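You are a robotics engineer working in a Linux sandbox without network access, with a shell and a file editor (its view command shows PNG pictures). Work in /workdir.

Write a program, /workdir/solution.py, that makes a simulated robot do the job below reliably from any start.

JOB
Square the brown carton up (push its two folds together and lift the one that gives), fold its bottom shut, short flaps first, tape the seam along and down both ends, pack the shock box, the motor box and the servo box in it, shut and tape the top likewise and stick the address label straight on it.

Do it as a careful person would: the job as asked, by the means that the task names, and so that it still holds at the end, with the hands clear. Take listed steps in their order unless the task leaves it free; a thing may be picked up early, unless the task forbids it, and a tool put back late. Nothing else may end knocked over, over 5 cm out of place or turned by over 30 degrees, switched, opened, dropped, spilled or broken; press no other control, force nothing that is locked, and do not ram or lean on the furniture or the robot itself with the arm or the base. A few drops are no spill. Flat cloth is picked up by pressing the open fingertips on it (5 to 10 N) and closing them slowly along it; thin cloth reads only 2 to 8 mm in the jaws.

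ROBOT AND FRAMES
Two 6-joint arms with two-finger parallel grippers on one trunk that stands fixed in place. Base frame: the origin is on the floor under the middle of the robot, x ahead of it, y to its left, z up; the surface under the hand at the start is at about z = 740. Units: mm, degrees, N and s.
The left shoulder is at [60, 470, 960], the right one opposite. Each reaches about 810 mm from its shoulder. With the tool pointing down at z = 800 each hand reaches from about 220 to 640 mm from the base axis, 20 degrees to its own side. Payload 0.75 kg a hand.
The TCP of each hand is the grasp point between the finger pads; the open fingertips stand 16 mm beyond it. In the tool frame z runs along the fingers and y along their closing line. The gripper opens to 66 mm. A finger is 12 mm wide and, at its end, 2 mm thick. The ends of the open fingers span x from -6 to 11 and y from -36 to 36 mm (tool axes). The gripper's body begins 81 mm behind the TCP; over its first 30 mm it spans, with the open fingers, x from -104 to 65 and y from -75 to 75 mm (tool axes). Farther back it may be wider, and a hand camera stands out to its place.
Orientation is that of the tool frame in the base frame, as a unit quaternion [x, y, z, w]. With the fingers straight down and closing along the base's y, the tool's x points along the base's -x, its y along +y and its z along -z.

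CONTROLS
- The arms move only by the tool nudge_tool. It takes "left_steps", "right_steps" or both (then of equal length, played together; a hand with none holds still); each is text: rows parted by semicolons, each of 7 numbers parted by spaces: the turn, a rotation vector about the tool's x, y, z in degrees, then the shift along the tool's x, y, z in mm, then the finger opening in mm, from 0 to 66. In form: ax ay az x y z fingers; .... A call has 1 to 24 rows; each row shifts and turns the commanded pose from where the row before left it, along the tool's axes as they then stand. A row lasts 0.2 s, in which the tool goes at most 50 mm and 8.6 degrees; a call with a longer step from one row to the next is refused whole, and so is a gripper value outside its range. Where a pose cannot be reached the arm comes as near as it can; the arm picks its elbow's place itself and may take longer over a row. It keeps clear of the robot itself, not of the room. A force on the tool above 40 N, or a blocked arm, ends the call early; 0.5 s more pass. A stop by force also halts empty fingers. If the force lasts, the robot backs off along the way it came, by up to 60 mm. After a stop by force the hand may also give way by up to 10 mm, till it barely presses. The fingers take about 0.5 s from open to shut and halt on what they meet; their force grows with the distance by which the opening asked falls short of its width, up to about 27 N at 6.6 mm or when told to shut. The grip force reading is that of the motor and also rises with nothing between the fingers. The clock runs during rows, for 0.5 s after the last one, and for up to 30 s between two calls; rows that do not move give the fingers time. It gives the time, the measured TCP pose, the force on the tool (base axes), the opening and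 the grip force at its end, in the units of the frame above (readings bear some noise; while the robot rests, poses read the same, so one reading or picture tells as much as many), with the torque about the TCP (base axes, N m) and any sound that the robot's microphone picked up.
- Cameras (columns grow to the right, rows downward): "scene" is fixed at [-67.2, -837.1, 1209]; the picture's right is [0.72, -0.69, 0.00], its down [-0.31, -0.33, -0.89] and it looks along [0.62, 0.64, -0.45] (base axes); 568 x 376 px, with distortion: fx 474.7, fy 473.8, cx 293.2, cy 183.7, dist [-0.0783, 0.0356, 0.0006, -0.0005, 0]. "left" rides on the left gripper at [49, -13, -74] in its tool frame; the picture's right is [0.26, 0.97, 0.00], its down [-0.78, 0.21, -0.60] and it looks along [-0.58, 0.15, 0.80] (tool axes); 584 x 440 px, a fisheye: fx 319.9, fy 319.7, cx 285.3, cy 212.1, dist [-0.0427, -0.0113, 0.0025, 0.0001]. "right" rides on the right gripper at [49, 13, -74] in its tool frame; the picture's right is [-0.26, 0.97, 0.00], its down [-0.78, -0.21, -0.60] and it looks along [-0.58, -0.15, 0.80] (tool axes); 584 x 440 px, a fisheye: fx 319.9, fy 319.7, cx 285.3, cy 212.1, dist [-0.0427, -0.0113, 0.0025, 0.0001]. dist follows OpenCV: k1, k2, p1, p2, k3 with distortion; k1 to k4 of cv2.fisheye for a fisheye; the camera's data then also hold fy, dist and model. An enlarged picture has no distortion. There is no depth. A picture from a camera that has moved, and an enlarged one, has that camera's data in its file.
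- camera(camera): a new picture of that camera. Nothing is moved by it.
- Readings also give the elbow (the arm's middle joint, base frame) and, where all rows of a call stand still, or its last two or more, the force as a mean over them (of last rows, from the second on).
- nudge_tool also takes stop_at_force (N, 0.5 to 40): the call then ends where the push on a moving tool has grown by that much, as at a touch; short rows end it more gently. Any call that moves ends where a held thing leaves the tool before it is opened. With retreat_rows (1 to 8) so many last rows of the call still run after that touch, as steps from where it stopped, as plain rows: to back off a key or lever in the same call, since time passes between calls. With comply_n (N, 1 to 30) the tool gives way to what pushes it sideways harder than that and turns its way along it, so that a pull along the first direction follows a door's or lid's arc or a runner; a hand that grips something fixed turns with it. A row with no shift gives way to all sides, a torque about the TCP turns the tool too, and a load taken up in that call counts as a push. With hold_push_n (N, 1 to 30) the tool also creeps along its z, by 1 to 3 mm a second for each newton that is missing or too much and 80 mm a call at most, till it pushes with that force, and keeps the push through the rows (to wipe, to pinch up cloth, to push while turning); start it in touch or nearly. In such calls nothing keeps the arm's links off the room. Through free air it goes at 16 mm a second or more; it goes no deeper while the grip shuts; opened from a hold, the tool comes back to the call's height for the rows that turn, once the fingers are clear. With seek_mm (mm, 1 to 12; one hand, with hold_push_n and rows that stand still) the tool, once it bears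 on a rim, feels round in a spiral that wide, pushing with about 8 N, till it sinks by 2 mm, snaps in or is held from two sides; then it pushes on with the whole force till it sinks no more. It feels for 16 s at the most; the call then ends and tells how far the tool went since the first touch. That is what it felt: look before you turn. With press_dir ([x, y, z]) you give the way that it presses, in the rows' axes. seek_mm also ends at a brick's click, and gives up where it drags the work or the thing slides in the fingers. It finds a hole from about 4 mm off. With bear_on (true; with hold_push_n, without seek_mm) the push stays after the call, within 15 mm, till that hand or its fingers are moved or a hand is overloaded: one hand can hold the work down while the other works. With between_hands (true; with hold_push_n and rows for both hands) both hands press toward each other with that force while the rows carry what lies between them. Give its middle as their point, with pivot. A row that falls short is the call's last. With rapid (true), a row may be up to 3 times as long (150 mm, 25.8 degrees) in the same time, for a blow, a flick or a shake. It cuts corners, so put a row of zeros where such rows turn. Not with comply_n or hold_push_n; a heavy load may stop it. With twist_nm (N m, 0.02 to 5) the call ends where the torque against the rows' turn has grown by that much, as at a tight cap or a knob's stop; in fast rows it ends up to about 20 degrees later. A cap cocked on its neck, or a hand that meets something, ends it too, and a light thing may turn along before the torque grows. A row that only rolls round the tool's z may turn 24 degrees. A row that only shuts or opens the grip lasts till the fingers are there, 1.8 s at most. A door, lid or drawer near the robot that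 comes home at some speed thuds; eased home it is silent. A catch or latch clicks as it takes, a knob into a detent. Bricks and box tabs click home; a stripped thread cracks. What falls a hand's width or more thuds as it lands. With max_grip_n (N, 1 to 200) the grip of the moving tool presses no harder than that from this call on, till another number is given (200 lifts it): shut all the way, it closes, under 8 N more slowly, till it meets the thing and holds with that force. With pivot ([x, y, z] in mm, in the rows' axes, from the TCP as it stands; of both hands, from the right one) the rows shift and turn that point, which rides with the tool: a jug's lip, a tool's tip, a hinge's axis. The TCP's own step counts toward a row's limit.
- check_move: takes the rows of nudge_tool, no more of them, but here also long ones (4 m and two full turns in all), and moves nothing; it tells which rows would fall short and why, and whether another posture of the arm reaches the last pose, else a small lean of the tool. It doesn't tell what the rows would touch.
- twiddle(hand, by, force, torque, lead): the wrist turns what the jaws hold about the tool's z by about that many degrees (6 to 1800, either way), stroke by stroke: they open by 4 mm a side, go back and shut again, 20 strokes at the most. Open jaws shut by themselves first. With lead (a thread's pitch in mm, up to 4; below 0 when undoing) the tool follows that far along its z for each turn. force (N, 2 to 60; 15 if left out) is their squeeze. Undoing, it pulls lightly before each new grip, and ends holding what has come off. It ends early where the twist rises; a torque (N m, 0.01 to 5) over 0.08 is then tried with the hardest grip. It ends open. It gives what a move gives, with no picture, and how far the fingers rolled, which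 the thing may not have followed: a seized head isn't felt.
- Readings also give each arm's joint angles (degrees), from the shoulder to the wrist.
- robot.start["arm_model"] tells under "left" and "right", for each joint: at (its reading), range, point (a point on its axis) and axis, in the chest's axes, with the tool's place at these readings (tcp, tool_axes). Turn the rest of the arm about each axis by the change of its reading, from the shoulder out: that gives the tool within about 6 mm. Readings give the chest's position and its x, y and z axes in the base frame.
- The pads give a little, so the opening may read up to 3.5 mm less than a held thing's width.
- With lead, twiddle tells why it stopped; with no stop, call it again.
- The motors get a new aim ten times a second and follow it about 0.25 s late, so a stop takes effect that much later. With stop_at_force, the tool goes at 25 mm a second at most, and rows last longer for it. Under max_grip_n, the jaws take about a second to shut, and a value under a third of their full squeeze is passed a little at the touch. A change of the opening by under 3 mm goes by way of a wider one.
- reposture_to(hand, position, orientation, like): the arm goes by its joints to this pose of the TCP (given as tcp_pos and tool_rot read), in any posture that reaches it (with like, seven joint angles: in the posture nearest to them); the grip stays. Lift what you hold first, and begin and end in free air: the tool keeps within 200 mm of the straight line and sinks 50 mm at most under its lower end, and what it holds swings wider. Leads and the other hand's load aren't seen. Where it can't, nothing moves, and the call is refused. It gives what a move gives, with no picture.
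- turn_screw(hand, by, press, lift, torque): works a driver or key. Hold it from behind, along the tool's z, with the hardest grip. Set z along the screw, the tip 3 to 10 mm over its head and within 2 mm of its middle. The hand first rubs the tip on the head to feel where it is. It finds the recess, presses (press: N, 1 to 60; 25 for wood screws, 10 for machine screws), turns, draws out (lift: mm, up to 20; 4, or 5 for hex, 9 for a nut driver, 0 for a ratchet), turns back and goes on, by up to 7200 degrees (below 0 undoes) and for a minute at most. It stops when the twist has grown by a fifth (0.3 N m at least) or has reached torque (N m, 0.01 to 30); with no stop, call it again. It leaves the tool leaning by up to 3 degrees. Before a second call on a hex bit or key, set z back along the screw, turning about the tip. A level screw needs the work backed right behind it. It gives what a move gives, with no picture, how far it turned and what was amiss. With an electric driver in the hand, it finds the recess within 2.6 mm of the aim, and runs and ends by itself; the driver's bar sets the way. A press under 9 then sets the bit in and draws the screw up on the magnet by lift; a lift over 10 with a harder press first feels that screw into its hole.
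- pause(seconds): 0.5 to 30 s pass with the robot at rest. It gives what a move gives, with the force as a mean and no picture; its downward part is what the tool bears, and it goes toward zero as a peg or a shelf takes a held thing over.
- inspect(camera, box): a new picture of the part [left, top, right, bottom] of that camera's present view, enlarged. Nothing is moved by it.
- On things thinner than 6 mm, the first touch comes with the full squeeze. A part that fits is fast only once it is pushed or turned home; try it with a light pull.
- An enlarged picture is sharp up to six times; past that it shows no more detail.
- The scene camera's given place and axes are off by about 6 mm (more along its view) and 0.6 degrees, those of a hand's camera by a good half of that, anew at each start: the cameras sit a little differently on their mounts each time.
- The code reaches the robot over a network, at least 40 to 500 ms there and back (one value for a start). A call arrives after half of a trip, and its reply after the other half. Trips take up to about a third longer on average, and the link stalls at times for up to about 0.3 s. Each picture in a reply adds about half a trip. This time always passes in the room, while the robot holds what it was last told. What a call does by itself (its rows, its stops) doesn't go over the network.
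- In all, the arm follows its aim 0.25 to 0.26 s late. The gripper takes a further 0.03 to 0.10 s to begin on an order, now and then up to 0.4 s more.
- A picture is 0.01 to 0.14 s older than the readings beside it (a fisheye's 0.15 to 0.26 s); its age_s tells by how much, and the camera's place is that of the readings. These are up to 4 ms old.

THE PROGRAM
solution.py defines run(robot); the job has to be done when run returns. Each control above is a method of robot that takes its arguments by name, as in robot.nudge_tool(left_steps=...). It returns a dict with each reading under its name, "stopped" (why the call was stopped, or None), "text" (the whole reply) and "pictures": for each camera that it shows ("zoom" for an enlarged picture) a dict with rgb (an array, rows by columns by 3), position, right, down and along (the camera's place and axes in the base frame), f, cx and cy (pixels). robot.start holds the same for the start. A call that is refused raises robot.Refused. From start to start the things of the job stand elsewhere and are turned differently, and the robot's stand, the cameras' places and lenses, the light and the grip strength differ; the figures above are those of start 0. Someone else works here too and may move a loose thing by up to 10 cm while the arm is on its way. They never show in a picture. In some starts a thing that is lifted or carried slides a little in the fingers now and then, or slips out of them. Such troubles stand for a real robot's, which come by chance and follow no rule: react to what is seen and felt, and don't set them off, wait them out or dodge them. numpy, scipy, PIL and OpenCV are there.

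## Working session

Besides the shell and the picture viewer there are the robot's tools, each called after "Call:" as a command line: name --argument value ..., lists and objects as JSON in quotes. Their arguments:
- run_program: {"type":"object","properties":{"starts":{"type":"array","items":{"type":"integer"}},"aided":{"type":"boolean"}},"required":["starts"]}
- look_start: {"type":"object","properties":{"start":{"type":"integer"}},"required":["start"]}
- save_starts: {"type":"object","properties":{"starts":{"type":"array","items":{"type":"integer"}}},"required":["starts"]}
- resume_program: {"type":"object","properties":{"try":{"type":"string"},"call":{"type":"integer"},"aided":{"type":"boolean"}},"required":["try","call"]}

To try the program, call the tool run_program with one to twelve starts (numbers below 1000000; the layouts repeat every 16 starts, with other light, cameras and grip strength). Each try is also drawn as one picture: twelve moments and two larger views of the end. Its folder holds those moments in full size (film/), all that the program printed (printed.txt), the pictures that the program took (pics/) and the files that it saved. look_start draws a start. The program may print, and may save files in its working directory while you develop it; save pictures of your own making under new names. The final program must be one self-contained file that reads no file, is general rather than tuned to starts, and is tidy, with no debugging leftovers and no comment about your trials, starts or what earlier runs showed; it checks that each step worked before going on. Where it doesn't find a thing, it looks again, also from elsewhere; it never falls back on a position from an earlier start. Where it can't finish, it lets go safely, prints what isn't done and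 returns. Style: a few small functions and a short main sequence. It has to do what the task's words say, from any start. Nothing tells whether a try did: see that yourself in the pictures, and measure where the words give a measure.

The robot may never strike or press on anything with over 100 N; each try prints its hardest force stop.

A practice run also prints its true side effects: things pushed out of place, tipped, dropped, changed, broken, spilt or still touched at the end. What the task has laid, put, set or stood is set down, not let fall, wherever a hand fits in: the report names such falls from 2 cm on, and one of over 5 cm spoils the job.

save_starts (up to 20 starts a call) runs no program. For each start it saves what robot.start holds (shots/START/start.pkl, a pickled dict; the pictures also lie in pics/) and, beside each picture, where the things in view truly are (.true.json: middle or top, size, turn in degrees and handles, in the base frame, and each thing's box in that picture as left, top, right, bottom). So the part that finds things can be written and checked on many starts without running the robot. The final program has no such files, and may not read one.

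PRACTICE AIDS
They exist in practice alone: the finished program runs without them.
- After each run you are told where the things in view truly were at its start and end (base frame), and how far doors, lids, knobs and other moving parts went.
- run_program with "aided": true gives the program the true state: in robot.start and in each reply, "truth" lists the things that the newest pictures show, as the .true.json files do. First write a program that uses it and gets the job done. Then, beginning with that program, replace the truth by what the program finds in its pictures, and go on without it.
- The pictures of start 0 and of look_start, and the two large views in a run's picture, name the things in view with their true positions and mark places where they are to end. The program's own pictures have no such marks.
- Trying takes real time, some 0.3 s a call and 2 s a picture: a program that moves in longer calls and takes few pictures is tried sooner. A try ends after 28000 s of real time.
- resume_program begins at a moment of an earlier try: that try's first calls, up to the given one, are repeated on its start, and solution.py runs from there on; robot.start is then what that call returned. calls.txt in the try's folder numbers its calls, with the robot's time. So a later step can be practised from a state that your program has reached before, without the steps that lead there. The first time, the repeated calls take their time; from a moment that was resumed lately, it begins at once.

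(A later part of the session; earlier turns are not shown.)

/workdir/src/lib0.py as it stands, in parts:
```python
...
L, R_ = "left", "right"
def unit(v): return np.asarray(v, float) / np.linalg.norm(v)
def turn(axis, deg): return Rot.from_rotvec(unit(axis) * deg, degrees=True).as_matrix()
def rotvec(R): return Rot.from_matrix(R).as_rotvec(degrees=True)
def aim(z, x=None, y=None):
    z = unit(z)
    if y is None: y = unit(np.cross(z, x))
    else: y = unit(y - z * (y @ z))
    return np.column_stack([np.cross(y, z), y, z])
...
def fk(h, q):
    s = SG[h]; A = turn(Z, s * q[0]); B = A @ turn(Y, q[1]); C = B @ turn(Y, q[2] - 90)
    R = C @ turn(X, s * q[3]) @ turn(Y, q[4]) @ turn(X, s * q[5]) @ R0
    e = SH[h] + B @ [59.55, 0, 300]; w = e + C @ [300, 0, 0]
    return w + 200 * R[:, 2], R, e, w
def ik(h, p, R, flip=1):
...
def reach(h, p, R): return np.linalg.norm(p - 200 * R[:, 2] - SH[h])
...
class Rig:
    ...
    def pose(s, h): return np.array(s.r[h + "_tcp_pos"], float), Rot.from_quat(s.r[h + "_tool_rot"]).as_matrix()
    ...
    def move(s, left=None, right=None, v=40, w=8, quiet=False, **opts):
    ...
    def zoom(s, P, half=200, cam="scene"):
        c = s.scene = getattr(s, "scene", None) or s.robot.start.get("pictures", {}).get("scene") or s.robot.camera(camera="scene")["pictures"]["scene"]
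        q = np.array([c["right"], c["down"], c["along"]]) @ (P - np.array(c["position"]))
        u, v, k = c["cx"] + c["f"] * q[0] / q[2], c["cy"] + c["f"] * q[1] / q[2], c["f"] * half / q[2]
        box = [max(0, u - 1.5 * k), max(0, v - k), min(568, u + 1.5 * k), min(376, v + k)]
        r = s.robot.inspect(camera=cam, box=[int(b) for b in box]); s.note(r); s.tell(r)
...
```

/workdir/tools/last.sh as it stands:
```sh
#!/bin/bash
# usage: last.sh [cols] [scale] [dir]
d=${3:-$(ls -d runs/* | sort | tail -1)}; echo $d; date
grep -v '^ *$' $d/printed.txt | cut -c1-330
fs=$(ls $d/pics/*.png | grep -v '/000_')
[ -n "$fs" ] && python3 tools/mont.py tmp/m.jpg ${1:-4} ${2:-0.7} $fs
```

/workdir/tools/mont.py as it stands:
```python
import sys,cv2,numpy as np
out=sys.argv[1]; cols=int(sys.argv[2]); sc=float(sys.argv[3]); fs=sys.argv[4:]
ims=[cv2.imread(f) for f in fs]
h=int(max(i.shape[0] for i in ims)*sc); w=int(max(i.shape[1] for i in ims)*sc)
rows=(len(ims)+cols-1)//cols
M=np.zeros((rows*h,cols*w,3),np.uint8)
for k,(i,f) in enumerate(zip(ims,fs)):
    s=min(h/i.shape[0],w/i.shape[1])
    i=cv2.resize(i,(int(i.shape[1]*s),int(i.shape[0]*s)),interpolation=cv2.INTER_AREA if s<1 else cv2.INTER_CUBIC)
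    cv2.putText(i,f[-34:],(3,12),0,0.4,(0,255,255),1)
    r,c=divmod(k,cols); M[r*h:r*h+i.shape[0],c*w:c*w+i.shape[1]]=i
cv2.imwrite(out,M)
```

```bash
cd /workdir; tools/last.sh
```

```text
runs/006_start6
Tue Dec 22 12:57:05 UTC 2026
583.9627721298498 [ 35.7  67.8  42.1  38.8  57.1 100.8] [  6.4  32.7 106.8  17.6  39.2 -90.2]
3s l p[372.5 188.3 969.2] e[ 0.8 -0.7 -4.1] r[ 0.6  0.4 -0.6] F[ 4.8 -3.  -0.3] g59.9/0.0 q[ 26   7 107  40  60  90]
3s r p[ 463.5 -385.   904.5] e[-6.   1.  -1.5] r[ 0.5  0.4 -0.3] F[-4.8 -0.9  1.2] g59.8/0.1 q[  6  15 102  13  62 -82]
5s l p[519.3  12.  905.9] e[ 1.1  0.9 -0.1] r[ 0.   0.2 -0. ] F[-8.1  5.3 -0.1] g59.9/0.1 q[ 36  57  35  34  72 112]
5s r p[ 464.3 -384.7  904.7] e[-5.2  1.3 -1.3] r[ 0.6  0.4 -0.3] F[-4.1 -0.3 -0.7] g59.8/0.0 q[  6  15 102  13  62 -82]
7s l p[524.9  10.2 802. ] e[ 6.7 -0.9 21. ] r[-0.4 -0.6  0.9] F[-8.   6.7 16.9] g59.9/0.1 q[ 36  64  42  37  60 104]
7s r p[ 470.9 -383.   784.4] e[1.4 3.  3.4] r[ 0.8 -0.1 -0.1] F[ 1.2 -0.9  1.8] g59.8/0.2 q[  6  29 106  17  43 -89]
8s l p[528.5   9.1 803.4] e[10.3 -2.  72.4] r[-0.8 -0.3  2.5] F[-0.7 -0.7  2.3] g59.9/0.1 q[ 35  64  41  37  59 106] stopped in row 4 (left hand): the force on the tool changed by as much as was asked; the commanded pose now lies on the row's line, as far along as the tool got
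10s l p[528.4   9.1 803.4] e[-0.1  0.   0. ] r[ 0.1  0.  -0.2] F[ 0.1 -0.6 -0.1] g59.9/0.0 q[ 35  64  41  37  59 106]
12s r p[ 472.7 -382.2  758.7] e[ 3.2  3.8 27.7] r[ 1.2 -0.5  0. ] F[-0.6  0.6  3.8] g59.9/0.1 q[  6  33 106  19  39 -92] stopped in row 10 (right hand): the force on the tool changed by as much as was asked; the commanded pose now lies on the row's line, as far along as the tool got
13s r p[ 472.6 -382.2  758.8] e[-0.1  0.   0.1] r[0. 0. 0.] F[2.7 0.4 1.2] g59.8/0.0 q[  6  33 106  19  39 -92]
   T: brown carton[503.0, -113.0, 742.0] y-97.0 t0 bbf=0 btf=0 bw=178 ftf=0 in[459.0, -108.0, 818.0] lbf=0 ltf=0 lw=2 rbf=-0 red tape gun[435.0, -467.0, 769.0] y-4.0 t0
16s l p[518.5   0.2 809.9] e[1.7 1.  4.5] r[-0.2 -0.4  0.1] F[-7.2  5.7  0.8] g59.9/0.1 q[ 37  64  39  36  62 106]
16s r p[ 470.4 -380.5  759.1] e[-0.5 -6.5 -2.7] r[-0.4  0.3 -0.8] F[ 4.8 -1.8  0.1] g60.2/0.9 q[  7  33 106  17  40 -88]
   T: brown carton[503.0, -113.0, 742.0] y-97.0 t0 bbf=0 btf=0 bw=178 fbf=0 ftf=0 in[459.0, -108.0, 818.0] lbf=0 ltf=0 lw=2 rbf=-0 red tape gun[435.0, -467.0, 769.0] y-4.0 t0
17s l p[516.6  -8.6 810.4] e[0.8 0.2 5. ] r[-0.1 -0.3 -0.2] F[-9.2  6.7  1.9] g59.9/0.0 q[ 37  66  36  36  62 108]
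17s r p[ 467.6 -369.8  759.1] e[-4.3 -3.7 -2.7] r[-0.5  0.6 -0.4] F[-3.5 -1.2 -0.1] g60.0/0.1 q[  9  33 106  16  40 -86]
   T: brown carton[504.0, -110.0, 742.0] y-97.0 t0 bbf=0 btf=0 bw=178 fbf=0 ftf=0 in[460.0, -105.0, 818.0] lbf=0 ltf=0 lw=2 rbf=-0 red tape gun[435.0, -467.0, 769.0] y-4.0 t0
19s l p[516.6 -13.7 810.6] e[1.5 1.  5.2] r[-0.2 -0.4  0.1] F[-8.8  6.7  1.1] g59.9/0.0 q[ 38  67  33  35  64 109]
19s r p[ 469.6 -364.2  761. ] e[-3.1 -4.1 -0.8] r[-0.3  0.3 -0.4] F[-4.1 -1.9  0.7] g60.0/0.0 q[ 10  33 106  16  40 -85]
   T: brown carton[506.0, -105.0, 742.0] y-98.0 t0 bbf=0 btf=0 bw=178 fbf=0 ftf=0 in[462.0, -99.0, 818.0] lbf=0 ltf=0 lw=2 rbf=-0 red tape gun[435.0, -467.0, 769.0] y-4.0 t0
21s r p[ 466.2 -360.6  772.7] e[-6.7 -2.7 -9.9] r[-0.6  1.5 -0.6] F[-1.5  0.  -4.2] g60.0/0.1 q[ 10  31 105  16  43 -84]
   T: brown carton[507.0, -104.0, 742.0] y-98.0 t0 bbf=0 btf=0 bw=178 fbf=0 ftf=0 in[462.0, -98.0, 818.0] lbf=0 ltf=0 lw=2 rbf=-0 red tape gun[435.0, -467.0, 769.0] y-4.0 t0
24s r p[ 469.2 -343.1  810.7] e[ -5.9  -2.9 -10.4] r[-0.6  1.7 -0.4] F[-0.5  0.2 -3.4] g60.0/0.1 q[ 12  27 103  14  49 -79]
   T: brown carton[507.0, -104.0, 742.0] y-98.0 t0 bbf=0 btf=0 bw=178 fbf=0 ftf=0 in[462.0, -98.0, 818.0] lbf=0 ltf=0 lw=2 rbf=-0 red tape gun[435.0, -467.0, 769.0] y-4.0 t0
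28s r p[ 477.6 -288.4  852.8] e[-4.2 -2.7 -8.9] r[-0.8  1.3 -0.4] F[-0.9 -1.5 -2.8] g60.0/0.0 q[ 19  26  95  12  56 -70]
   T: brown carton[507.0, -104.0, 742.0] y-98.0 t0 bbf=0 btf=0 bw=178 fbf=0 ftf=0 in[462.0, -98.0, 818.0] lbf=0 ltf=0 lw=2 rbf=-0
31s r p[ 489.1 -213.9  880.5] e[-1.8 -2.6 -1.3] r[-0.5  0.2 -0.4] F[-6.2 -3.1 -0.7] g60.0/0.1 q[ 27  30  82  10  62 -60]
   T: brown carton[507.0, -104.0, 742.0] y-98.0 t0 bbf=0 btf=0 bw=178 fbf=0 ftf=0 in[462.0, -98.0, 818.0] lbf=0 ltf=0 lw=2 rbf=-0
35s r p[ 470.  -369.7  876.1] e[-1.4  0.4 -5.7] r[-0.5  1.2 -0.3] F[ 6.3  1.1 -0.7] g60.0/0.0 q[  9  19 101  12  58 -80]
   T: brown carton[507.0, -104.0, 742.0] y-98.0 t0 bbf=0 bw=178 fbf=0 ftf=0 in[462.0, -98.0, 818.0] lbf=0 ltf=0 lw=2 rbf=-0 red tape gun[435.0, -467.0, 769.0] y-4.0 t0
```

View /workdir/tmp/m.jpg

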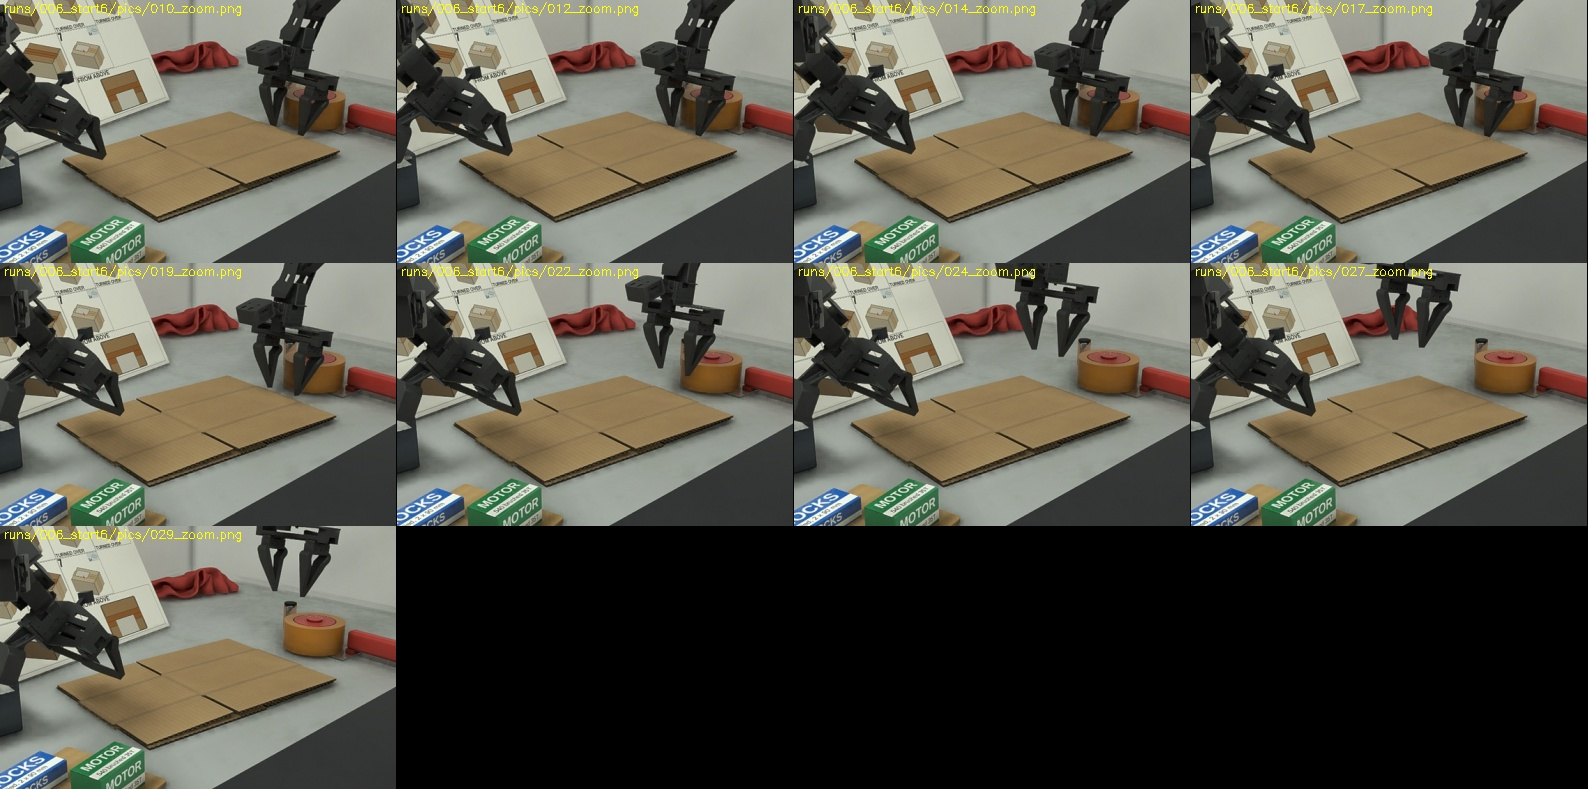

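```bash
cd /workdir; cat > src/e1.py <<'E'
def main(g):
    T=g.truth
    c=np.array(T['brown carton']['centre']); c[2]=740
    u=-turn(Z,T['brown carton']['yaw'])@X; a=np.cross(u,Z)
    cam=np.array(g.robot.start['pictures']['scene']['position'])
    P=np.array([400,-20,900.]); v=unit(P+Z*70-cam); zz=unit(-Z+v*v[2])
    g.move(left=(np.array([330,330,1000.]),))
    g.move(right=(P,aim(zz,x=-v),66)); g.zoom(P+Z*80,130)
    g.move(right=(P,aim(zz,y=v),66)); g.zoom(P+Z*80,130); g.zoom(P+Z*30,60)
    g.move(right=(P,aim(zz,x=-v),0)); g.zoom(P+Z*30,60)
    pl=c+u*(105+24)+Z*16; pr=c-u*(255+20)+Z*16
    RL=aim(-Z-0.75*u,x=u); RR=aim(-Z+0.2*u,x=-u)
    print(reach(L,pl,RL),ik(L,pl,RL),ik(R_,pr,RR))
    g.move((g.cmd[L][0],RL,40),(pr+Z*150,RR,60))
    pl-=a*15
    g.move((pl+Z*150,RL,40),(pr+Z*150,RR,60))
    g.move((pl+Z*25,),(pr+Z*25,))
    g.move(left=(pl-Z*25,),v=4,stop_at_force=6)
    g.move(right=(pr-Z*25,),v=4,stop_at_force=6)
    zl=g.pose(L)[0][2];zr=g.pose(R_)[0][2]
    g.cmd[L]=(np.r_[pl[:2],zl],RL);g.cmd[R_]=(np.r_[pr[:2],zr],RR)
    pl[2]=zl;pr[2]=zr+3
    for d in (14,22):
        g.move((pl-u*d,RL),(pr+u*d,RR),v=5)
        g.zoom(c-u*75+Z*50)
    p0=pr+u*26
    for A in ([5,10],[15,20,25,30],[40,50,60],[70,80,90]):
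        g.move(right=[(p0+u*150*(1-np.cos(t))+Z*(150*np.sin(t)-min(30,t*30)),) for t in np.radians(A)],v=8)
        g.zoom(c-u*75+Z*50)
    g.move(right=(g.cmd[R_][0]-u*160,),v=15)
    g.zoom(c-u*75+Z*50)
E
cat src/lib0.py src/e1.py > solution.py
```

```text
(no output)
```

Call:
run_program --starts '[6]' --aided true

```text
start 6: the program ran to its end; ended at 44 s after 27 calls; force stops 0; side effects: none; picture: runs/007_start6/film.png
truly, at the start (base frame, mm): brown carton middle [503.0, -113.0, 742.0], turned -97.0 degrees; shock box middle [409.0, 196.0, 758.0], turned -77.0 degrees; brown carton inside top [459.0, -108.0, 818.0], turned -97.0 degrees; motor box middle [344.0, 120.0, 767.0], turned -77.0 degrees; servo box middle [319.0, 233.0, 762.0], turned -77.0 degrees; address label middle [585.0, 154.0, 815.0], turned -96.0 degrees; spares board middle [370.0, 177.0, 743.0], turned -77.0 degrees; brown carton left bottom flap middle [423.0, -73.0, 748.0], turned to 0.0 degrees (shut 90.0, open 0.0); brown carton front bottom flap middle [415.0, -103.0, 742.0], turned to 0.0 degrees (shut 90.0, open 0.0); brown carton back bottom flap middle [398.0, -252.0, 751.0], turned to 0.0 degrees (shut 90.0, open 0.0); brown carton left wall middle [507.0, -83.0, 748.0], turned to 2.0 degrees (shut 90.0, open 0.0); label feeder middle [611.0, 151.0, 777.0], turned -96.0 degrees; brown carton right bottom flap middle [398.0, -282.0, 744.0], turned to -0.0 degrees (shut 90.0, open 0.0); brown carton back wall middle [486.0, -262.0, 751.0], turned to 178.0 degrees (shut 90.0, open 0.0); brown carton left top flap middle [591.0, -93.0, 748.0], turned to 0.0 degrees (shut 90.0, open 0.0); brown carton front top flap middle [592.0, -124.0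, 742.0], turned to 0.0 degrees (shut 90.0, open 0.0)
truly, at the end (base frame, mm): brown carton middle [507.0, -104.0, 742.0], turned -99.0 degrees; shock box middle [409.0, 196.0, 758.0], turned -77.0 degrees; brown carton inside top [463.0, -98.0, 818.0], turned -99.0 degrees; motor box middle [344.0, 120.0, 767.0], turned -77.0 degrees; servo box middle [319.0, 233.0, 762.0], turned -77.0 degrees; address label middle [585.0, 154.0, 815.0], turned -96.0 degrees; brown carton left wall middle [512.0, -75.0, 748.0], turned to 2.0 degrees (shut 90.0, open 0.0); brown carton left bottom flap middle [428.0, -62.0, 748.0], turned to 0.0 degrees (shut 90.0, open 0.0); brown carton left top flap middle [596.0, -88.0, 748.0], turned to 0.0 degrees (shut 90.0, open 0.0); brown carton front bottom flap middle [419.0, -91.0, 742.0], turned to 0.0 degrees (shut 90.0, open 0.0); red tape gun middle [434.0, -468.0, 769.0], turned -4.0 degrees; brown carton front top flap middle [595.0, -118.0, 742.0], turned to 0.0 degrees (shut 90.0, open 0.0); brown carton right wall middle [480.0, -283.0, 744.0], turned to 2.0 degrees (shut 90.0, open 0.0); brown carton back wall middle [485.0, -253.0, 751.0], turned to 178.0 degrees (shut 90.0, open 0.0); brown carton right top flap middle [564.0, -295.0, 744.0], turned to -0.0 degrees (shut 90.0, open 0.0); brown carton right bottom flap middle [396.0, -270.0, 744.0], turned to -0.0 degrees (shut 90.0, open 0.0)
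truly, parts that move: brown carton left bottom flap turns from 90 (shut) to 0 (open) degrees: 0 at the start, 0 to 0 on the way, 0 at the end; brown carton front bottom flap turns from 90 (shut) to 0 (open) degrees: 0 at the start, 0 to 0 on the way, 0 at the end; brown carton back bottom flap turns from 90 (shut) to 0 (open) degrees: 0 at the start, 0 to 0 on the way, 0 at the end; brown carton left wall turns from 90 (shut) to 0 (open) degrees: 2 at the start, 2 to 2 on the way, 2 at the end; brown carton right bottom flap turns from 90 (shut) to 0 (open) degrees: -0 at the start, -0 to -0 on the way, -0 at the end; brown carton back wall turns from 90 (shut) to 0 (open) degrees: 178 at the start, 178 to 178 on the way, 178 at the end; brown carton left top flap turns from 90 (shut) to 0 (open) degrees: 0 at the start, 0 to 0 on the way, 0 at the end; brown carton front top flap turns from 90 (shut) to 0 (open) degrees: 0 at the start, 0 to 0 on the way, 0 at the end
07.0, -104.0, 742.0] y-99.0 t0 bbf=0 btf=0 bw=178 fbf=0 ftf=0 in[463.0, -98.0, 818.0] lbf=0 ltf=0 lw=2 rbf=-0
43s r p[ 469.1 -371.5  880.5] e[-2.3 -1.4 -2.8] r[ 0.2  1.  -1. ] F[ 7.5  1.  -1.1] g59.8/0.1 q[  8  18 102  13  58 -80]
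   T: brown carton[507.0, -104.0, 742.0] y-99.0 t0 btf=0 bw=178 fbf=0 ftf=0 in[463.0, -98.0, 818.0] lbf=0 ltf=0 lw=2 rbf=-0 red tape gun[434.0, -468.0, 769.0] y-4.0 t0
```

```bash
cd /workdir; tools/last.sh 4 0.85
```

```text
runs/007_start6
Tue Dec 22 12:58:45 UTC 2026
2s l p[331.6 328.1 999.1] e[ 1.6 -1.9 -0.9] r[-0.1  0.1  0. ] F[ 4.  -2.1  0.2] g66.0/0.1 q[ 28  -8 111   0  78  28]
4s r p[398.8 -22.  902. ] e[-1.2 -2.   2. ] r[-0.5  0.2  0.3] F[-6.6 -7.8 -0.8] g66.1/0.1 q[49 47 47 11 86 92]
   T: brown carton[503.0, -113.0, 742.0] y-97.0 t0 bbf=0 bw=178 fbf=0 ftf=0 in[459.0, -108.0, 818.0] lbf=0 ltf=0 lw=2 rbf=-0
7s r p[400.4 -19.5 901.8] e[0.4 0.5 1.8] r[ 1.2 -1.   6.7] F[3.5 2.8 1.6] g66.1/0.1 q[ 49  48  46  11  85 175] right hand out of reach, approached as far as the arm can: row 12 (row 12: joint 6 at its end (1 is at the shoulder); short by 1.0 mm and 6.0 degrees)
   T: brown carton[503.0, -113.0, 742.0] y-97.0 t0 bbf=0 bw=178 fbf=0 ftf=0 in[459.0, -108.0, 818.0] lbf=0 ltf=0 lw=2 rbf=-0
   T: brown carton[503.0, -113.0, 742.0] y-97.0 t0 bbf=0 bw=178 fbf=0 ftf=0 in[459.0, -108.0, 818.0] lbf=0 ltf=0 lw=2 rbf=-0
11s r p[400.  -20.7 896.8] e[ 0.  -0.7 -3.2] r[-0.1  0.2 -0.9] F[1.1 3.2 0.4] g0.2/25.2 q[49 48 47 11 85 92]
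   T: brown carton[503.0, -113.0, 742.0] y-97.0 t0 bbf=0 bw=178 fbf=0 ftf=0 in[459.0, -108.0, 818.0] lbf=0 ltf=0 lw=2 rbf=-0
582.0577195908938 [ 35.4  67.2  43.5  39.2  56.7 -80.1] [  6.4  32.7 106.8  17.6  39.2 -90.2]
16s l p[327.5 330.  998.8] e[-2.5  0.  -1.2] r[-0.4 -0.  -0.1] F[-3.1 -0.2 -1.7] g40.0/0.1 q[   4  -11  122   39   75 -105]
16s r p[ 465.6 -387.2  898. ] e[-3.9 -1.2 -8. ] r[ 0.2  0.9 -1.1] F[ 5.   0.7 -0.8] g59.9/0.1 q[  6  16 102  13  61 -82]
18s l p[503.2  18.1 906.5] e[-0.6  1.2  0.5] r[-0.1  0.2 -0.1] F[-7.8  4.1 -0.5] g40.0/0.0 q[ 36  50  47  35  67 -71]
18s r p[ 465.3 -387.2  898.2] e[-4.2 -1.2 -7.8] r[ 0.2  1.  -1.1] F[ 4.2  0.8 -1.2] g59.9/0.0 q[  6  16 102  13  61 -82]
20s l p[505.8  16.7 787. ] e[ 2.  -0.2  6. ] r[-0.1 -0.3 -0.2] F[ 0.  -0.3  2.3] g40.0/0.1 q[ 36  60  52  40  55 -81]
20s r p[ 466.9 -386.   784.6] e[-2.6 -0.   3.6] r[ 0.6  0.  -1. ] F[ 2.  -0.8  1.4] g59.9/0.0 q[  6  28 108  17  43 -88]
22s l p[503.1  18.3 769.9] e[-0.7  1.4 38.9] r[ 0.4  0.7 -0.2] F[ 0.1  0.4 -1.6] g40.0/0.1 q[ 36  62  51  40  55 -81] stopped in row 4 (left hand): the force on the tool changed by as much as was asked; the commanded pose now lies on the row's line, as far along as the tool got
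24s r p[ 468.8 -383.5  760.3] e[-0.7  2.5 29.3] r[ 0.7 -0.8  0.1] F[2.9 0.7 0.1] g60.3/1.0 q[  6  32 108  19  38 -91] stopped in row 9 (right hand): the force on the tool changed by as much as was asked; the commanded pose now lies on the row's line, as far along as the tool got
26s l p[502.8   4.7 775. ] e[0.7 1.7 4.6] r[ 0.1  0.3 -0. ] F[-7.7  5.8  0.7] g40.0/0.0 q[ 37  63  48  39  56 -79]
26s r p[ 465.7 -373.6  762.8] e[-5.5 -1.5 -0.5] r[ 0.4  0.6 -1.2] F[-2.5  0.1 -1.8] g59.8/0.0 q[  8  32 107  18  40 -88]
   T: brown carton[503.0, -113.0, 742.0] y-97.0 t0 bbf=0 btf=0 bw=178 fbf=0 ftf=0 in[459.0, -108.0, 818.0] lbf=0 ltf=0 lw=2 rbf=-0 red tape gun[434.0, -468.0, 769.0] y-4.0 t0
28s l p[502.5  -2.8 775.2] e[1.3 2.2 4.8] r[ 0.1  0.3 -0. ] F[-8.4  5.4  1.5] g40.0/0.1 q[ 38  64  45  38  56 -77]
28s r p[ 467.7 -366.8  764.6] e[-4.5 -2.7  1.3] r[ 0.4  0.5 -1.1] F[-2.8 -1.3  0.2] g59.8/0.1 q[  9  32 106  18  40 -86]
   T: brown carton[507.0, -108.0, 742.0] y-98.0 t0 bbf=0 btf=0 bw=178 fbf=0 ftf=0 in[462.0, -101.0, 818.0] lbf=0 ltf=0 lw=2 rbf=-0 red tape gun[434.0, -468.0, 769.0] y-4.0 t0
30s r p[ 465.5 -360.7  777.4] e[-7.4 -2.8 -6.7] r[ 0.3  1.4 -1.3] F[-0.1 -1.2 -3.8] g59.8/0.1 q[ 10  30 106  17  43 -84]
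   T: brown carton[507.0, -104.0, 742.0] y-99.0 t0 bbf=0 btf=0 bw=178 fbf=0 ftf=0 in[463.0, -98.0, 818.0] lbf=0 ltf=0 lw=2 rbf=-0 red tape gun[434.0, -468.0, 769.0] y-4.0 t0
33s r p[ 468.9 -342.9  815.2] e[-6.2 -2.7 -7.4] r[ 0.2  1.4 -1.1] F[ 0.9  1.1 -3.8] g59.8/0.1 q[ 12  26 103  15  49 -79]
   T: brown carton[507.0, -104.0, 742.0] y-99.0 t0 bbf=0 btf=0 bw=178 fbf=0 ftf=0 in[463.0, -98.0, 818.0] lbf=0 ltf=0 lw=2 rbf=-0 red tape gun[434.0, -468.0, 769.0] y-4.0 t0
36s r p[ 477.9 -289.5  858.9] e[-3.9 -3.8 -4.3] r[-0.   1.  -1.1] F[-1.  -0.6 -2.6] g59.8/0.1 q[ 19  25  96  13  56 -70]
   T: brown carton[507.0, -104.0, 742.0] y-99.0 t0 bbf=0 btf=0 bw=178 fbf=0 ftf=0 in[463.0, -98.0, 818.0] lbf=0 ltf=0 lw=2 rbf=-0
40s r p[ 489.8 -215.8  887.3] e[-1.1 -4.5  4. ] r[ 0.3  0.  -1.1] F[-6.3 -2.5  0.5] g59.8/0.0 q[ 27  29  83  11  62 -60]
   T: brown carton[507.0, -104.0, 742.0] y-99.0 t0 bbf=0 btf=0 bw=178 fbf=0 ftf=0 in[463.0, -98.0, 818.0] lbf=0 ltf=0 lw=2 rbf=-0
43s r p[ 469.1 -371.5  880.5] e[-2.3 -1.4 -2.8] r[ 0.2  1.  -1. ] F[ 7.5  1.  -1.1] g59.8/0.1 q[  8  18 102  13  58 -80]
   T: brown carton[507.0, -104.0, 742.0] y-99.0 t0 btf=0 bw=178 fbf=0 ftf=0 in[463.0, -98.0, 818.0] lbf=0 ltf=0 lw=2 rbf=-0 red tape gun[434.0, -468.0, 769.0] y-4.0 t0
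```

View /workdir/tmp/m.jpg

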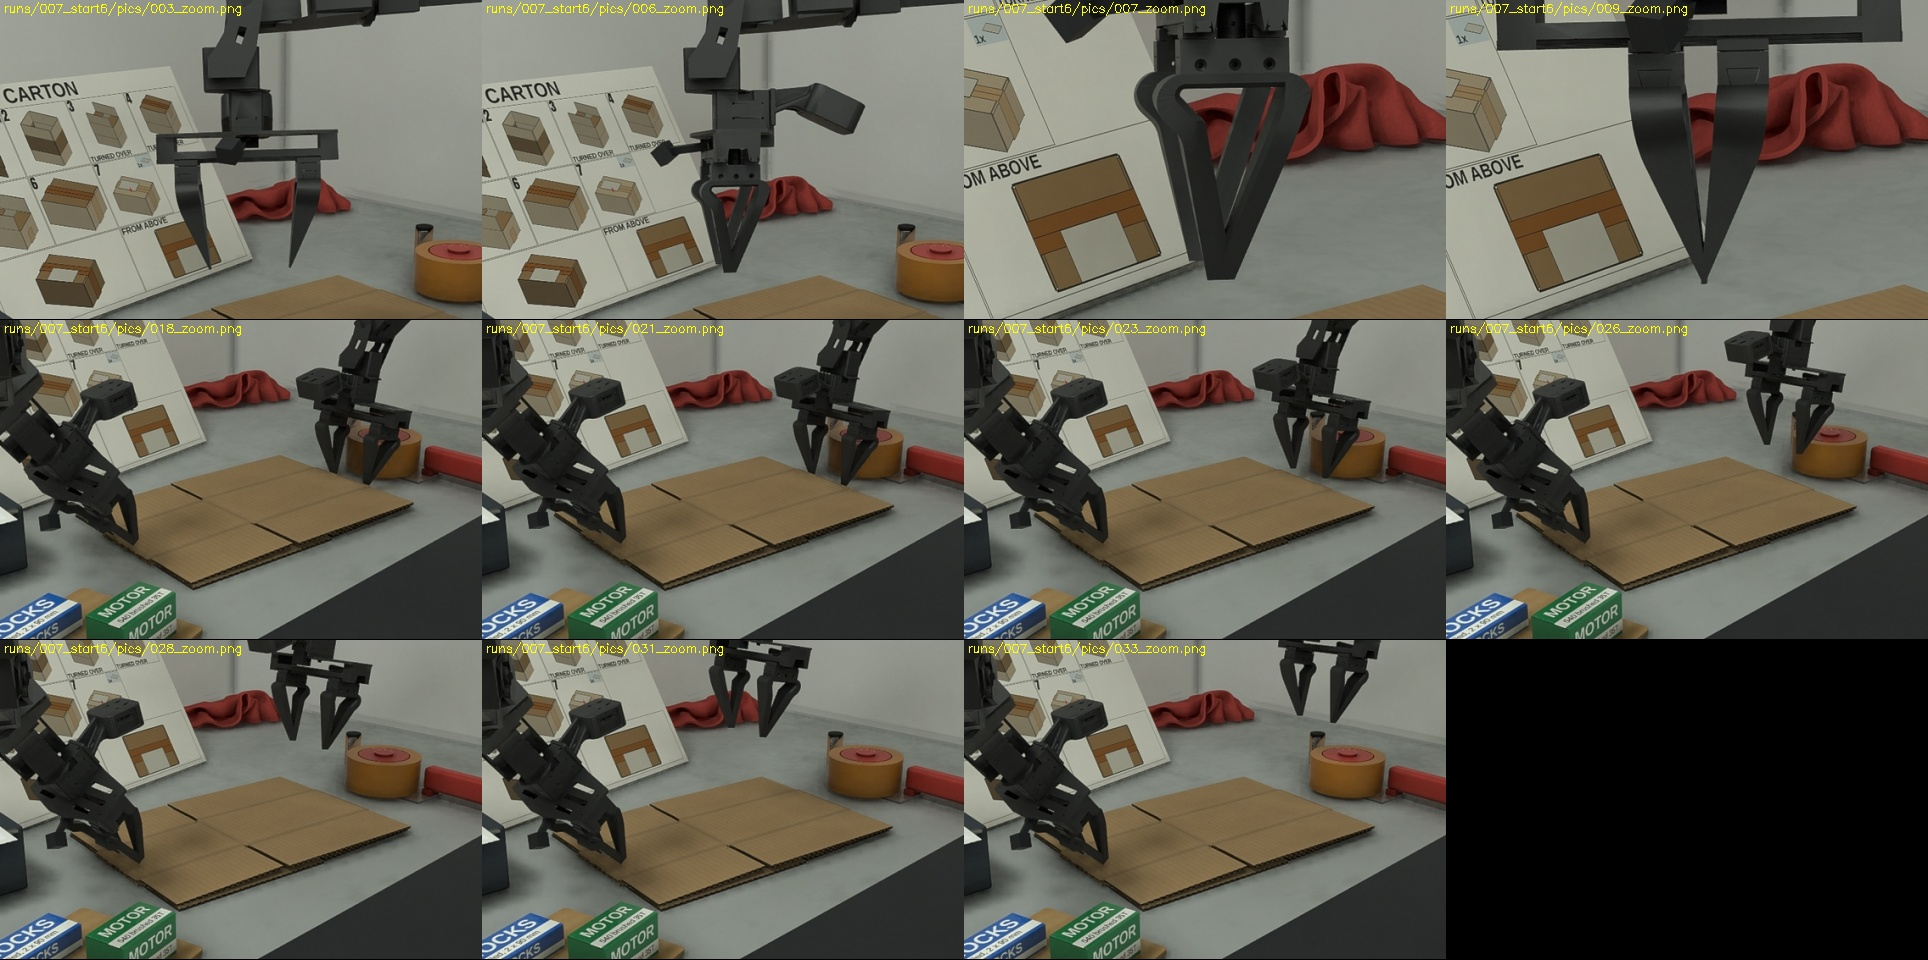

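```bash
cd /workdir; cat > tools/stiff.py <<'E'
import sys,glob; sys.path.insert(0,'src')
from lib0 import *
def jac(h,q):
    p,R,_,_=fk(h,q); J=[]
    for i in range(6):
        d=np.zeros(6); d[i]=0.01; p2,R2,_,_=fk(h,q+d)
        J.append(np.r_[(p2-p)/1000/np.radians(.01),rotvec(R2@R.T)/.01])
    return np.array(J).T
if __name__=='__main__':
    D=[]
    for f in sorted(glob.glob('runs/*/log.pkl'))[1:]:
        for e in pickle.load(open(f,'rb')):
            if e[0]=='pic': continue
            cmd,r,o,hs=e
            if r['stopped'] or 'out of reach' in r['text'] or o: break
            for h in hs:
                q=np.delete(r[h+'_joint angles'],2); qc=ik(h,*cmd[h],flip=np.sign(q[4]))
                D.append(np.r_[q-qc,jac(h,q).T@np.r_[r[h+'_force'],r[h+'_torque']]])
    D=np.array(D); np.set_printoptions(precision=2)
    if len(D)<30: print(D)
    for i in range(6):
        k=np.polyfit(D[:,i],D[:,6+i],1); print(i,k,'Nm/deg',np.std(np.polyval(k,D[:,i])-D[:,6+i]),np.percentile(abs(D[:,i]),[50,80,95]))
E
python3 tools/stiff.py
cat > src/e1.py <<'E'
def main(g):
    T=g.truth
    c=np.array(T['brown carton']['centre']); c[2]=740
    u=-turn(Z,T['brown carton']['yaw'])@X; a=np.cross(u,Z)
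    pl=c+u*(105+24)+Z*10; pr=c-u*(255+20)+Z*16
    RL=aim(-Z-0.75*u,x=u); RR=aim(-Z+0.15*u,x=-u)
    g.move((g.cmd[L][0],RL,40),(pr+Z*150,RR,60))
    pl-=a*5
    g.move((pl+Z*150,RL,40),(pr+Z*150,RR,60))
    g.move((pl+Z*25,),(pr+Z*25,))
    g.move((pl-Z*3,),(pr-Z*3,),v=8)
    for d in (12,20):
        g.move((pl-u*d-Z*3,RL),(pr+u*d,RR),v=5)
        g.zoom(c-u*75+Z*50)
    p0=pr+u*22
    for A in ([5,10],[15,20,25,30],[40,50,60],[70,80,90]):
        g.move(right=[(p0+u*150*(1-np.cos(t))+Z*(150*np.sin(t)-min(20,t*20)),) for t in np.radians(A)],v=8)
        g.zoom(c-u*75+Z*50)
    g.move(right=(g.cmd[R_][0]-u*160,),v=15)
    g.zoom(c-u*75+Z*50)
E
cat src/lib0.py src/e1.py > solution.py
```

```text
[[ 0.11  0.91 -0.64 -0.54  0.46 -0.03 -0.29  0.29 -1.38  0.23 -0.88 -0.04]
 [ 0.04 -0.66  1.34  0.62 -0.3  -0.09  0.08 -0.09  1.41 -0.19  1.08 -0.01]
 [-0.1   0.36 -0.59  0.09  0.43  0.08  1.22  0.55  1.64  0.06  1.8   0.04]
 [ 0.04 -0.56  1.14  0.62 -0.3  -0.09  0.27  0.67  1.7  -0.14  0.98 -0.01]
 [-0.2  -1.18 -1.57 -0.75  1.18  1.99  0.02 -8.25 -2.43 -0.65  1.51  0.3 ]
 [ 0.04 -0.25 -0.28  0.93  0.39 -0.62 -0.44 -0.81 -0.71 -0.1  -0.13 -0.  ]
 [ 0.03  0.49 -0.31  0.25 -0.15 -0.01  0.   -0.07 -1.45 -0.01 -1.09  0.  ]
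 [ 0.04 -0.18  0.03 -0.17  0.7  -0.23  0.38  1.17  2.59 -0.13  2.17 -0.04]]
0 [-2.13  0.15] Nm/deg 0.431245331641698 [0.04 0.11 0.17]
1 [ 2.72 -0.46] Nm/deg 2.273516036005455 [0.53 0.81 1.08]
2 [1.31 0.32] Nm/deg 1.2917972541877634 [0.62 1.26 1.49]
3 [ 0.09 -0.13] Nm/deg 0.23362777059769368 [0.58 0.7  0.87]
4 [0.79 0.44] Nm/deg 1.0875716596084648 [0.41 0.6  1.01]
5 [0.14 0.01] Nm/deg 0.03129755016377721 [0.09 0.46 1.51]
```

Call:
run_program --starts '[6]' --aided true

```text
start 6: the program ran to its end; ended at 27 s after 18 calls; force stops 0; side effects: none; picture: runs/008_start6/film.png
truly, at the start (base frame, mm): brown carton middle [503.0, -113.0, 742.0], turned -97.0 degrees; shock box middle [409.0, 196.0, 758.0], turned -77.0 degrees; brown carton inside top [459.0, -108.0, 818.0], turned -97.0 degrees; motor box middle [344.0, 120.0, 767.0], turned -77.0 degrees; servo box middle [319.0, 233.0, 762.0], turned -77.0 degrees; address label middle [585.0, 154.0, 815.0], turned -96.0 degrees; spares board middle [370.0, 177.0, 743.0], turned -77.0 degrees; brown carton left bottom flap middle [423.0, -73.0, 748.0], turned to 0.0 degrees (shut 90.0, open 0.0); brown carton front bottom flap middle [415.0, -103.0, 742.0], turned to 0.0 degrees (shut 90.0, open 0.0); brown carton back bottom flap middle [398.0, -252.0, 751.0], turned to 0.0 degrees (shut 90.0, open 0.0); brown carton left wall middle [507.0, -83.0, 748.0], turned to 2.0 degrees (shut 90.0, open 0.0); label feeder middle [611.0, 151.0, 777.0], turned -96.0 degrees; brown carton right bottom flap middle [398.0, -282.0, 744.0], turned to -0.0 degrees (shut 90.0, open 0.0); brown carton back wall middle [486.0, -262.0, 751.0], turned to 178.0 degrees (shut 90.0, open 0.0);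 brown carton left top flap middle [591.0, -93.0, 748.0], turned to 0.0 degrees (shut 90.0, open 0.0); brown carton front top flap middle [592.0, -124.0, 742.0], turned to 0.0 degrees (shut 90.0, open 0.0)
truly, at the end (base frame, mm): brown carton middle [517.0, -101.0, 742.0], turned -95.0 degrees; shock box middle [409.0, 196.0, 758.0], turned -77.0 degrees; brown carton inside top [472.0, -97.0, 819.0], turned -95.0 degrees; motor box middle [344.0, 120.0, 767.0], turned -77.0 degrees; servo box middle [319.0, 233.0, 762.0], turned -77.0 degrees; address label middle [585.0, 154.0, 815.0], turned -96.0 degrees; brown carton left wall middle [519.0, -71.0, 748.0], turned to 2.0 degrees (shut 90.0, open 0.0); red tape gun middle [435.0, -467.0, 769.0], turned -4.0 degrees; brown carton left top flap middle [604.0, -79.0, 748.0], turned to 0.1 degrees (shut 90.0, open 0.0); brown carton left bottom flap middle [435.0, -63.0, 748.0], turned to 0.1 degrees (shut 90.0, open 0.0); brown carton front top flap middle [605.0, -109.0, 742.0], turned to -0.0 degrees (shut 90.0, open 0.0); brown carton front bottom flap middle [428.0, -93.0, 742.0], turned to -0.0 degrees (shut 90.0, open 0.0); label feeder middle [611.0, 151.0, 777.0], turned -96.0 degrees; spares board middle [370.0, 177.0, 743.0], turned -77.0 degrees; brown carton right wall middle [500.0, -281.0, 744.0], turned to 2.0 degrees (shut 90.0, open 0.0); brown carton right bottom flap middle [416.0, -273.0, 744.0], turned to -0.1 degrees (shut 90.0, open 0.0)
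truly, parts that move: brown carton left bottom flap turns from 90 (shut) to 0 (open) degrees: 0 at the start, 0 to 0.1 on the way, 0.1 at the end; brown carton front bottom flap turns from 90 (shut) to 0 (open) degrees: 0 at the start, 0 to 0 on the way, -0 at the end; brown carton back bottom flap turns from 90 (shut) to 0 (open) degrees: 0 at the start, 0 to 0 on the way, 0 at the end; brown carton left wall turns from 90 (shut) to 0 (open) degrees: 2 at the start, 2 to 2 on the way, 2 at the end; brown carton right bottom flap turns from 90 (shut) to 0 (open) degrees: -0 at the start, -0.1 to -0 on the way, -0.1 at the end; brown carton back wall turns from 90 (shut) to 0 (open) degrees: 178 at the start, 178 to 178 on the way, 178 at the end; brown carton left top flap turns from 90 (shut) to 0 (open) degrees: 0 at the start, 0 to 0.1 on the way, 0.1 at the end; brown carton front top flap turns from 90 (shut) to 0 (open) degrees: 0 at the start, 0 to 0 on the way, -0 at the end
.0, 774.0] y-94.0 t18 bbf=0 btf=0 bw=178 fbf=0 ftf=0 in[477.0, -69.0, 847.0] lbf=0 ltf=0 lw=2 rbf=-0
26s r p[ 480.  -501.2  860.4] e[-1.   1.1 -8.2] r[0.4 0.8 0. ] F[ 5.8 -1.1 -2.6] g59.9/0.0 q[ -7  22 100   7  59 -92] stops so far: 1
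   T: brown carton[517.0, -101.0, 742.0] y-95.0 t0 bw=178 fbf=-0 ftf=-0 in[472.0, -97.0, 819.0] lbf=0 ltf=0 lw=2 rbf=-0 red tape gun[435.0, -467.0, 769.0] y-4.0 t0
```

```bash
cd /workdir; tools/last.sh 4 0.6
```

```text
runs/008_start6
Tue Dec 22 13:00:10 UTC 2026
3s l p[370.3 189.6 973.3] e[-1.4  0.6  0. ] r[ 0.  -0.2  0.2] F[-4.6  1.1 -0.6] g39.9/0.0 q[ 26   5 108  41  60 -90]
3s r p[ 465.  -385.1  905.5] e[-4.5  0.9 -0.5] r[ 0.6  0.5 -0.4] F[-4.8 -1.   0.9] g59.8/0.1 q[  8  15 101  10  63 -80]
6s l p[514.5  17.  901.2] e[0.7 1.4 1.2] r[-0.   0.1  0.4] F[-8.8  5.8  0.1] g39.9/0.1 q[ 36  54  42  34  69 -70]
6s r p[ 465.4 -385.   905.7] e[-4.1  1.  -0.3] r[ 0.7  0.4 -0.4] F[-5.1 -1.1 -0.5] g59.8/0.1 q[  8  15 100  10  63 -80]
7s l p[515.4  15.8 779.7] e[1.6 0.2 4.7] r[-0.1 -0.  -0.1] F[-0.6  1.1  2.4] g39.9/0.0 q[ 36  63  46  39  57 -80]
7s r p[ 471.5 -383.8  784.9] e[2.  2.2 3.9] r[ 0.7 -0.3 -0.3] F[0.7 0.5 2.2] g59.8/0.0 q[  8  29 106  13  43 -84]
9s l p[516.3  15.6 755.7] e[ 2.5 -0.   8.7] r[-0.3  0.1  0. ] F[-8.3  7.8  9.7] g39.1/0.0 q[ 35  66  45  40  56 -81]
9s r p[ 470.8 -382.5  758.2] e[1.3 3.5 5.2] r[ 0.9 -0.2 -0.4] F[-1.1 -1.9  7.4] g59.6/0.0 q[  8  33 106  14  40 -86]
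10s l p[523.7  11.2 756. ] e[11.4  7.5  9. ] r[-0.6 -0.1  1.2] F[-10.2  12.    9.1] g39.2/0.0 q[ 35  68  41  39  56 -79]
10s r p[ 471.3 -380.7  758.5] e[ 0.4 -6.7  2.5] r[ 0.8 -0.1 -1.8] F[-6.7 -4.   5.2] g59.7/0.0 q[  8  33 106  14  40 -84]
   T: brown carton[503.0, -113.0, 742.0] y-97.0 t0 bbf=0 btf=0 bw=178 fbf=0 ftf=0 in[459.0, -108.0, 818.0] lbf=0 ltf=0 lw=2 rbf=-0 red tape gun[435.0, -467.0, 769.0] y-4.0 t0
12s l p[527.    7.  756.1] e[15.7 11.2  9.1] r[-0.5 -0.2  1.6] F[-7.   6.6  5.3] g40.0/0.0 q[ 36  70  38  38  57 -77]
12s r p[ 471.7 -370.8  758.4] e[-0.2 -4.7  2.4] r[ 0.6 -0.1 -1.1] F[-5.4 -3.   2.6] g59.9/0.0 q[ 10  33 105  14  40 -83]
   T: brown carton[505.0, -110.0, 742.0] y-97.0 t0 bbf=0 btf=0 bw=178 fbf=0 ftf=0 in[461.0, -104.0, 819.0] lbf=0 ltf=0 lw=2 rbf=-0 red tape gun[435.0, -467.0, 769.0] y-4.0 t0
14s r p[ 465.3 -364.6  767.4] e[ -7.1  -2.7 -11.2] r[ 0.4  1.7 -0.9] F[-0.2 -1.4 -4.2] g59.9/0.0 q[ 10  32 105  13  43 -81]
   T: brown carton[505.0, -105.0, 744.0] y-98.0 t1 bbf=0 btf=0 bw=178 fbf=0 ftf=0 in[461.0, -97.0, 821.0] lbf=0 ltf=0 lw=2 rbf=-0 red tape gun[435.0, -467.0, 769.0] y-4.0 t0
17s r p[ 470.3 -360.1  808.6] e[ -4.3 -15.9 -11.9] r[-0.1  1.6 -1.2] F[-1.  -5.7 -3.7] g60.0/0.1 q[ 11  27 103  11  49 -78]
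   T: brown carton[507.0, -105.0, 756.0] y-98.0 t8 bbf=0 btf=0 bw=178 fbf=0 ftf=0 in[464.0, -89.0, 832.0] lbf=0 ltf=0 lw=2 rbf=-0 red tape gun[435.0, -467.0, 769.0] y-4.0 t0
20s r p[ 491.3 -345.6  855.3] e[ 10.  -55.9 -10.6] r[-2.   1.  -1.2] F[ -5.1 -20.7   1.9] g60.2/0.4 q[ 13  26  95   7  58 -72]
   T: brown carton[516.0, -97.0, 770.0] y-95.0 t16 bbf=0 btf=0 bw=178 fbf=0 ftf=0 in[474.0, -72.0, 844.0] lbf=0 ltf=0 lw=2 rbf=-0 red tape gun[435.0, -467.0, 769.0] y-4.0 t0
22s r p[ 500.5 -343.5  868.6] e[  10.1 -128.3  -17.4] r[-2.6  0.2 -1.6] F[2.  0.6 0.8] g59.9/0.2 q[ 14  26  92   6  60 -71] stops so far: 1 stopped in row 5 (right hand): the arm was blocked (hand on something outside); the commanded pose is now the measured one
   T: brown carton[519.0, -96.0, 774.0] y-94.0 t18 bbf=0 btf=0 bw=178 fbf=0 ftf=0 in[477.0, -69.0, 847.0] lbf=0 ltf=0 lw=2 rbf=-0
26s r p[ 480.  -501.2  860.4] e[-1.   1.1 -8.2] r[0.4 0.8 0. ] F[ 5.8 -1.1 -2.6] g59.9/0.0 q[ -7  22 100   7  59 -92] stops so far: 1
   T: brown carton[517.0, -101.0, 742.0] y-95.0 t0 bw=178 fbf=-0 ftf=-0 in[472.0, -97.0, 819.0] lbf=0 ltf=0 lw=2 rbf=-0 red tape gun[435.0, -467.0, 769.0] y-4.0 t0
```

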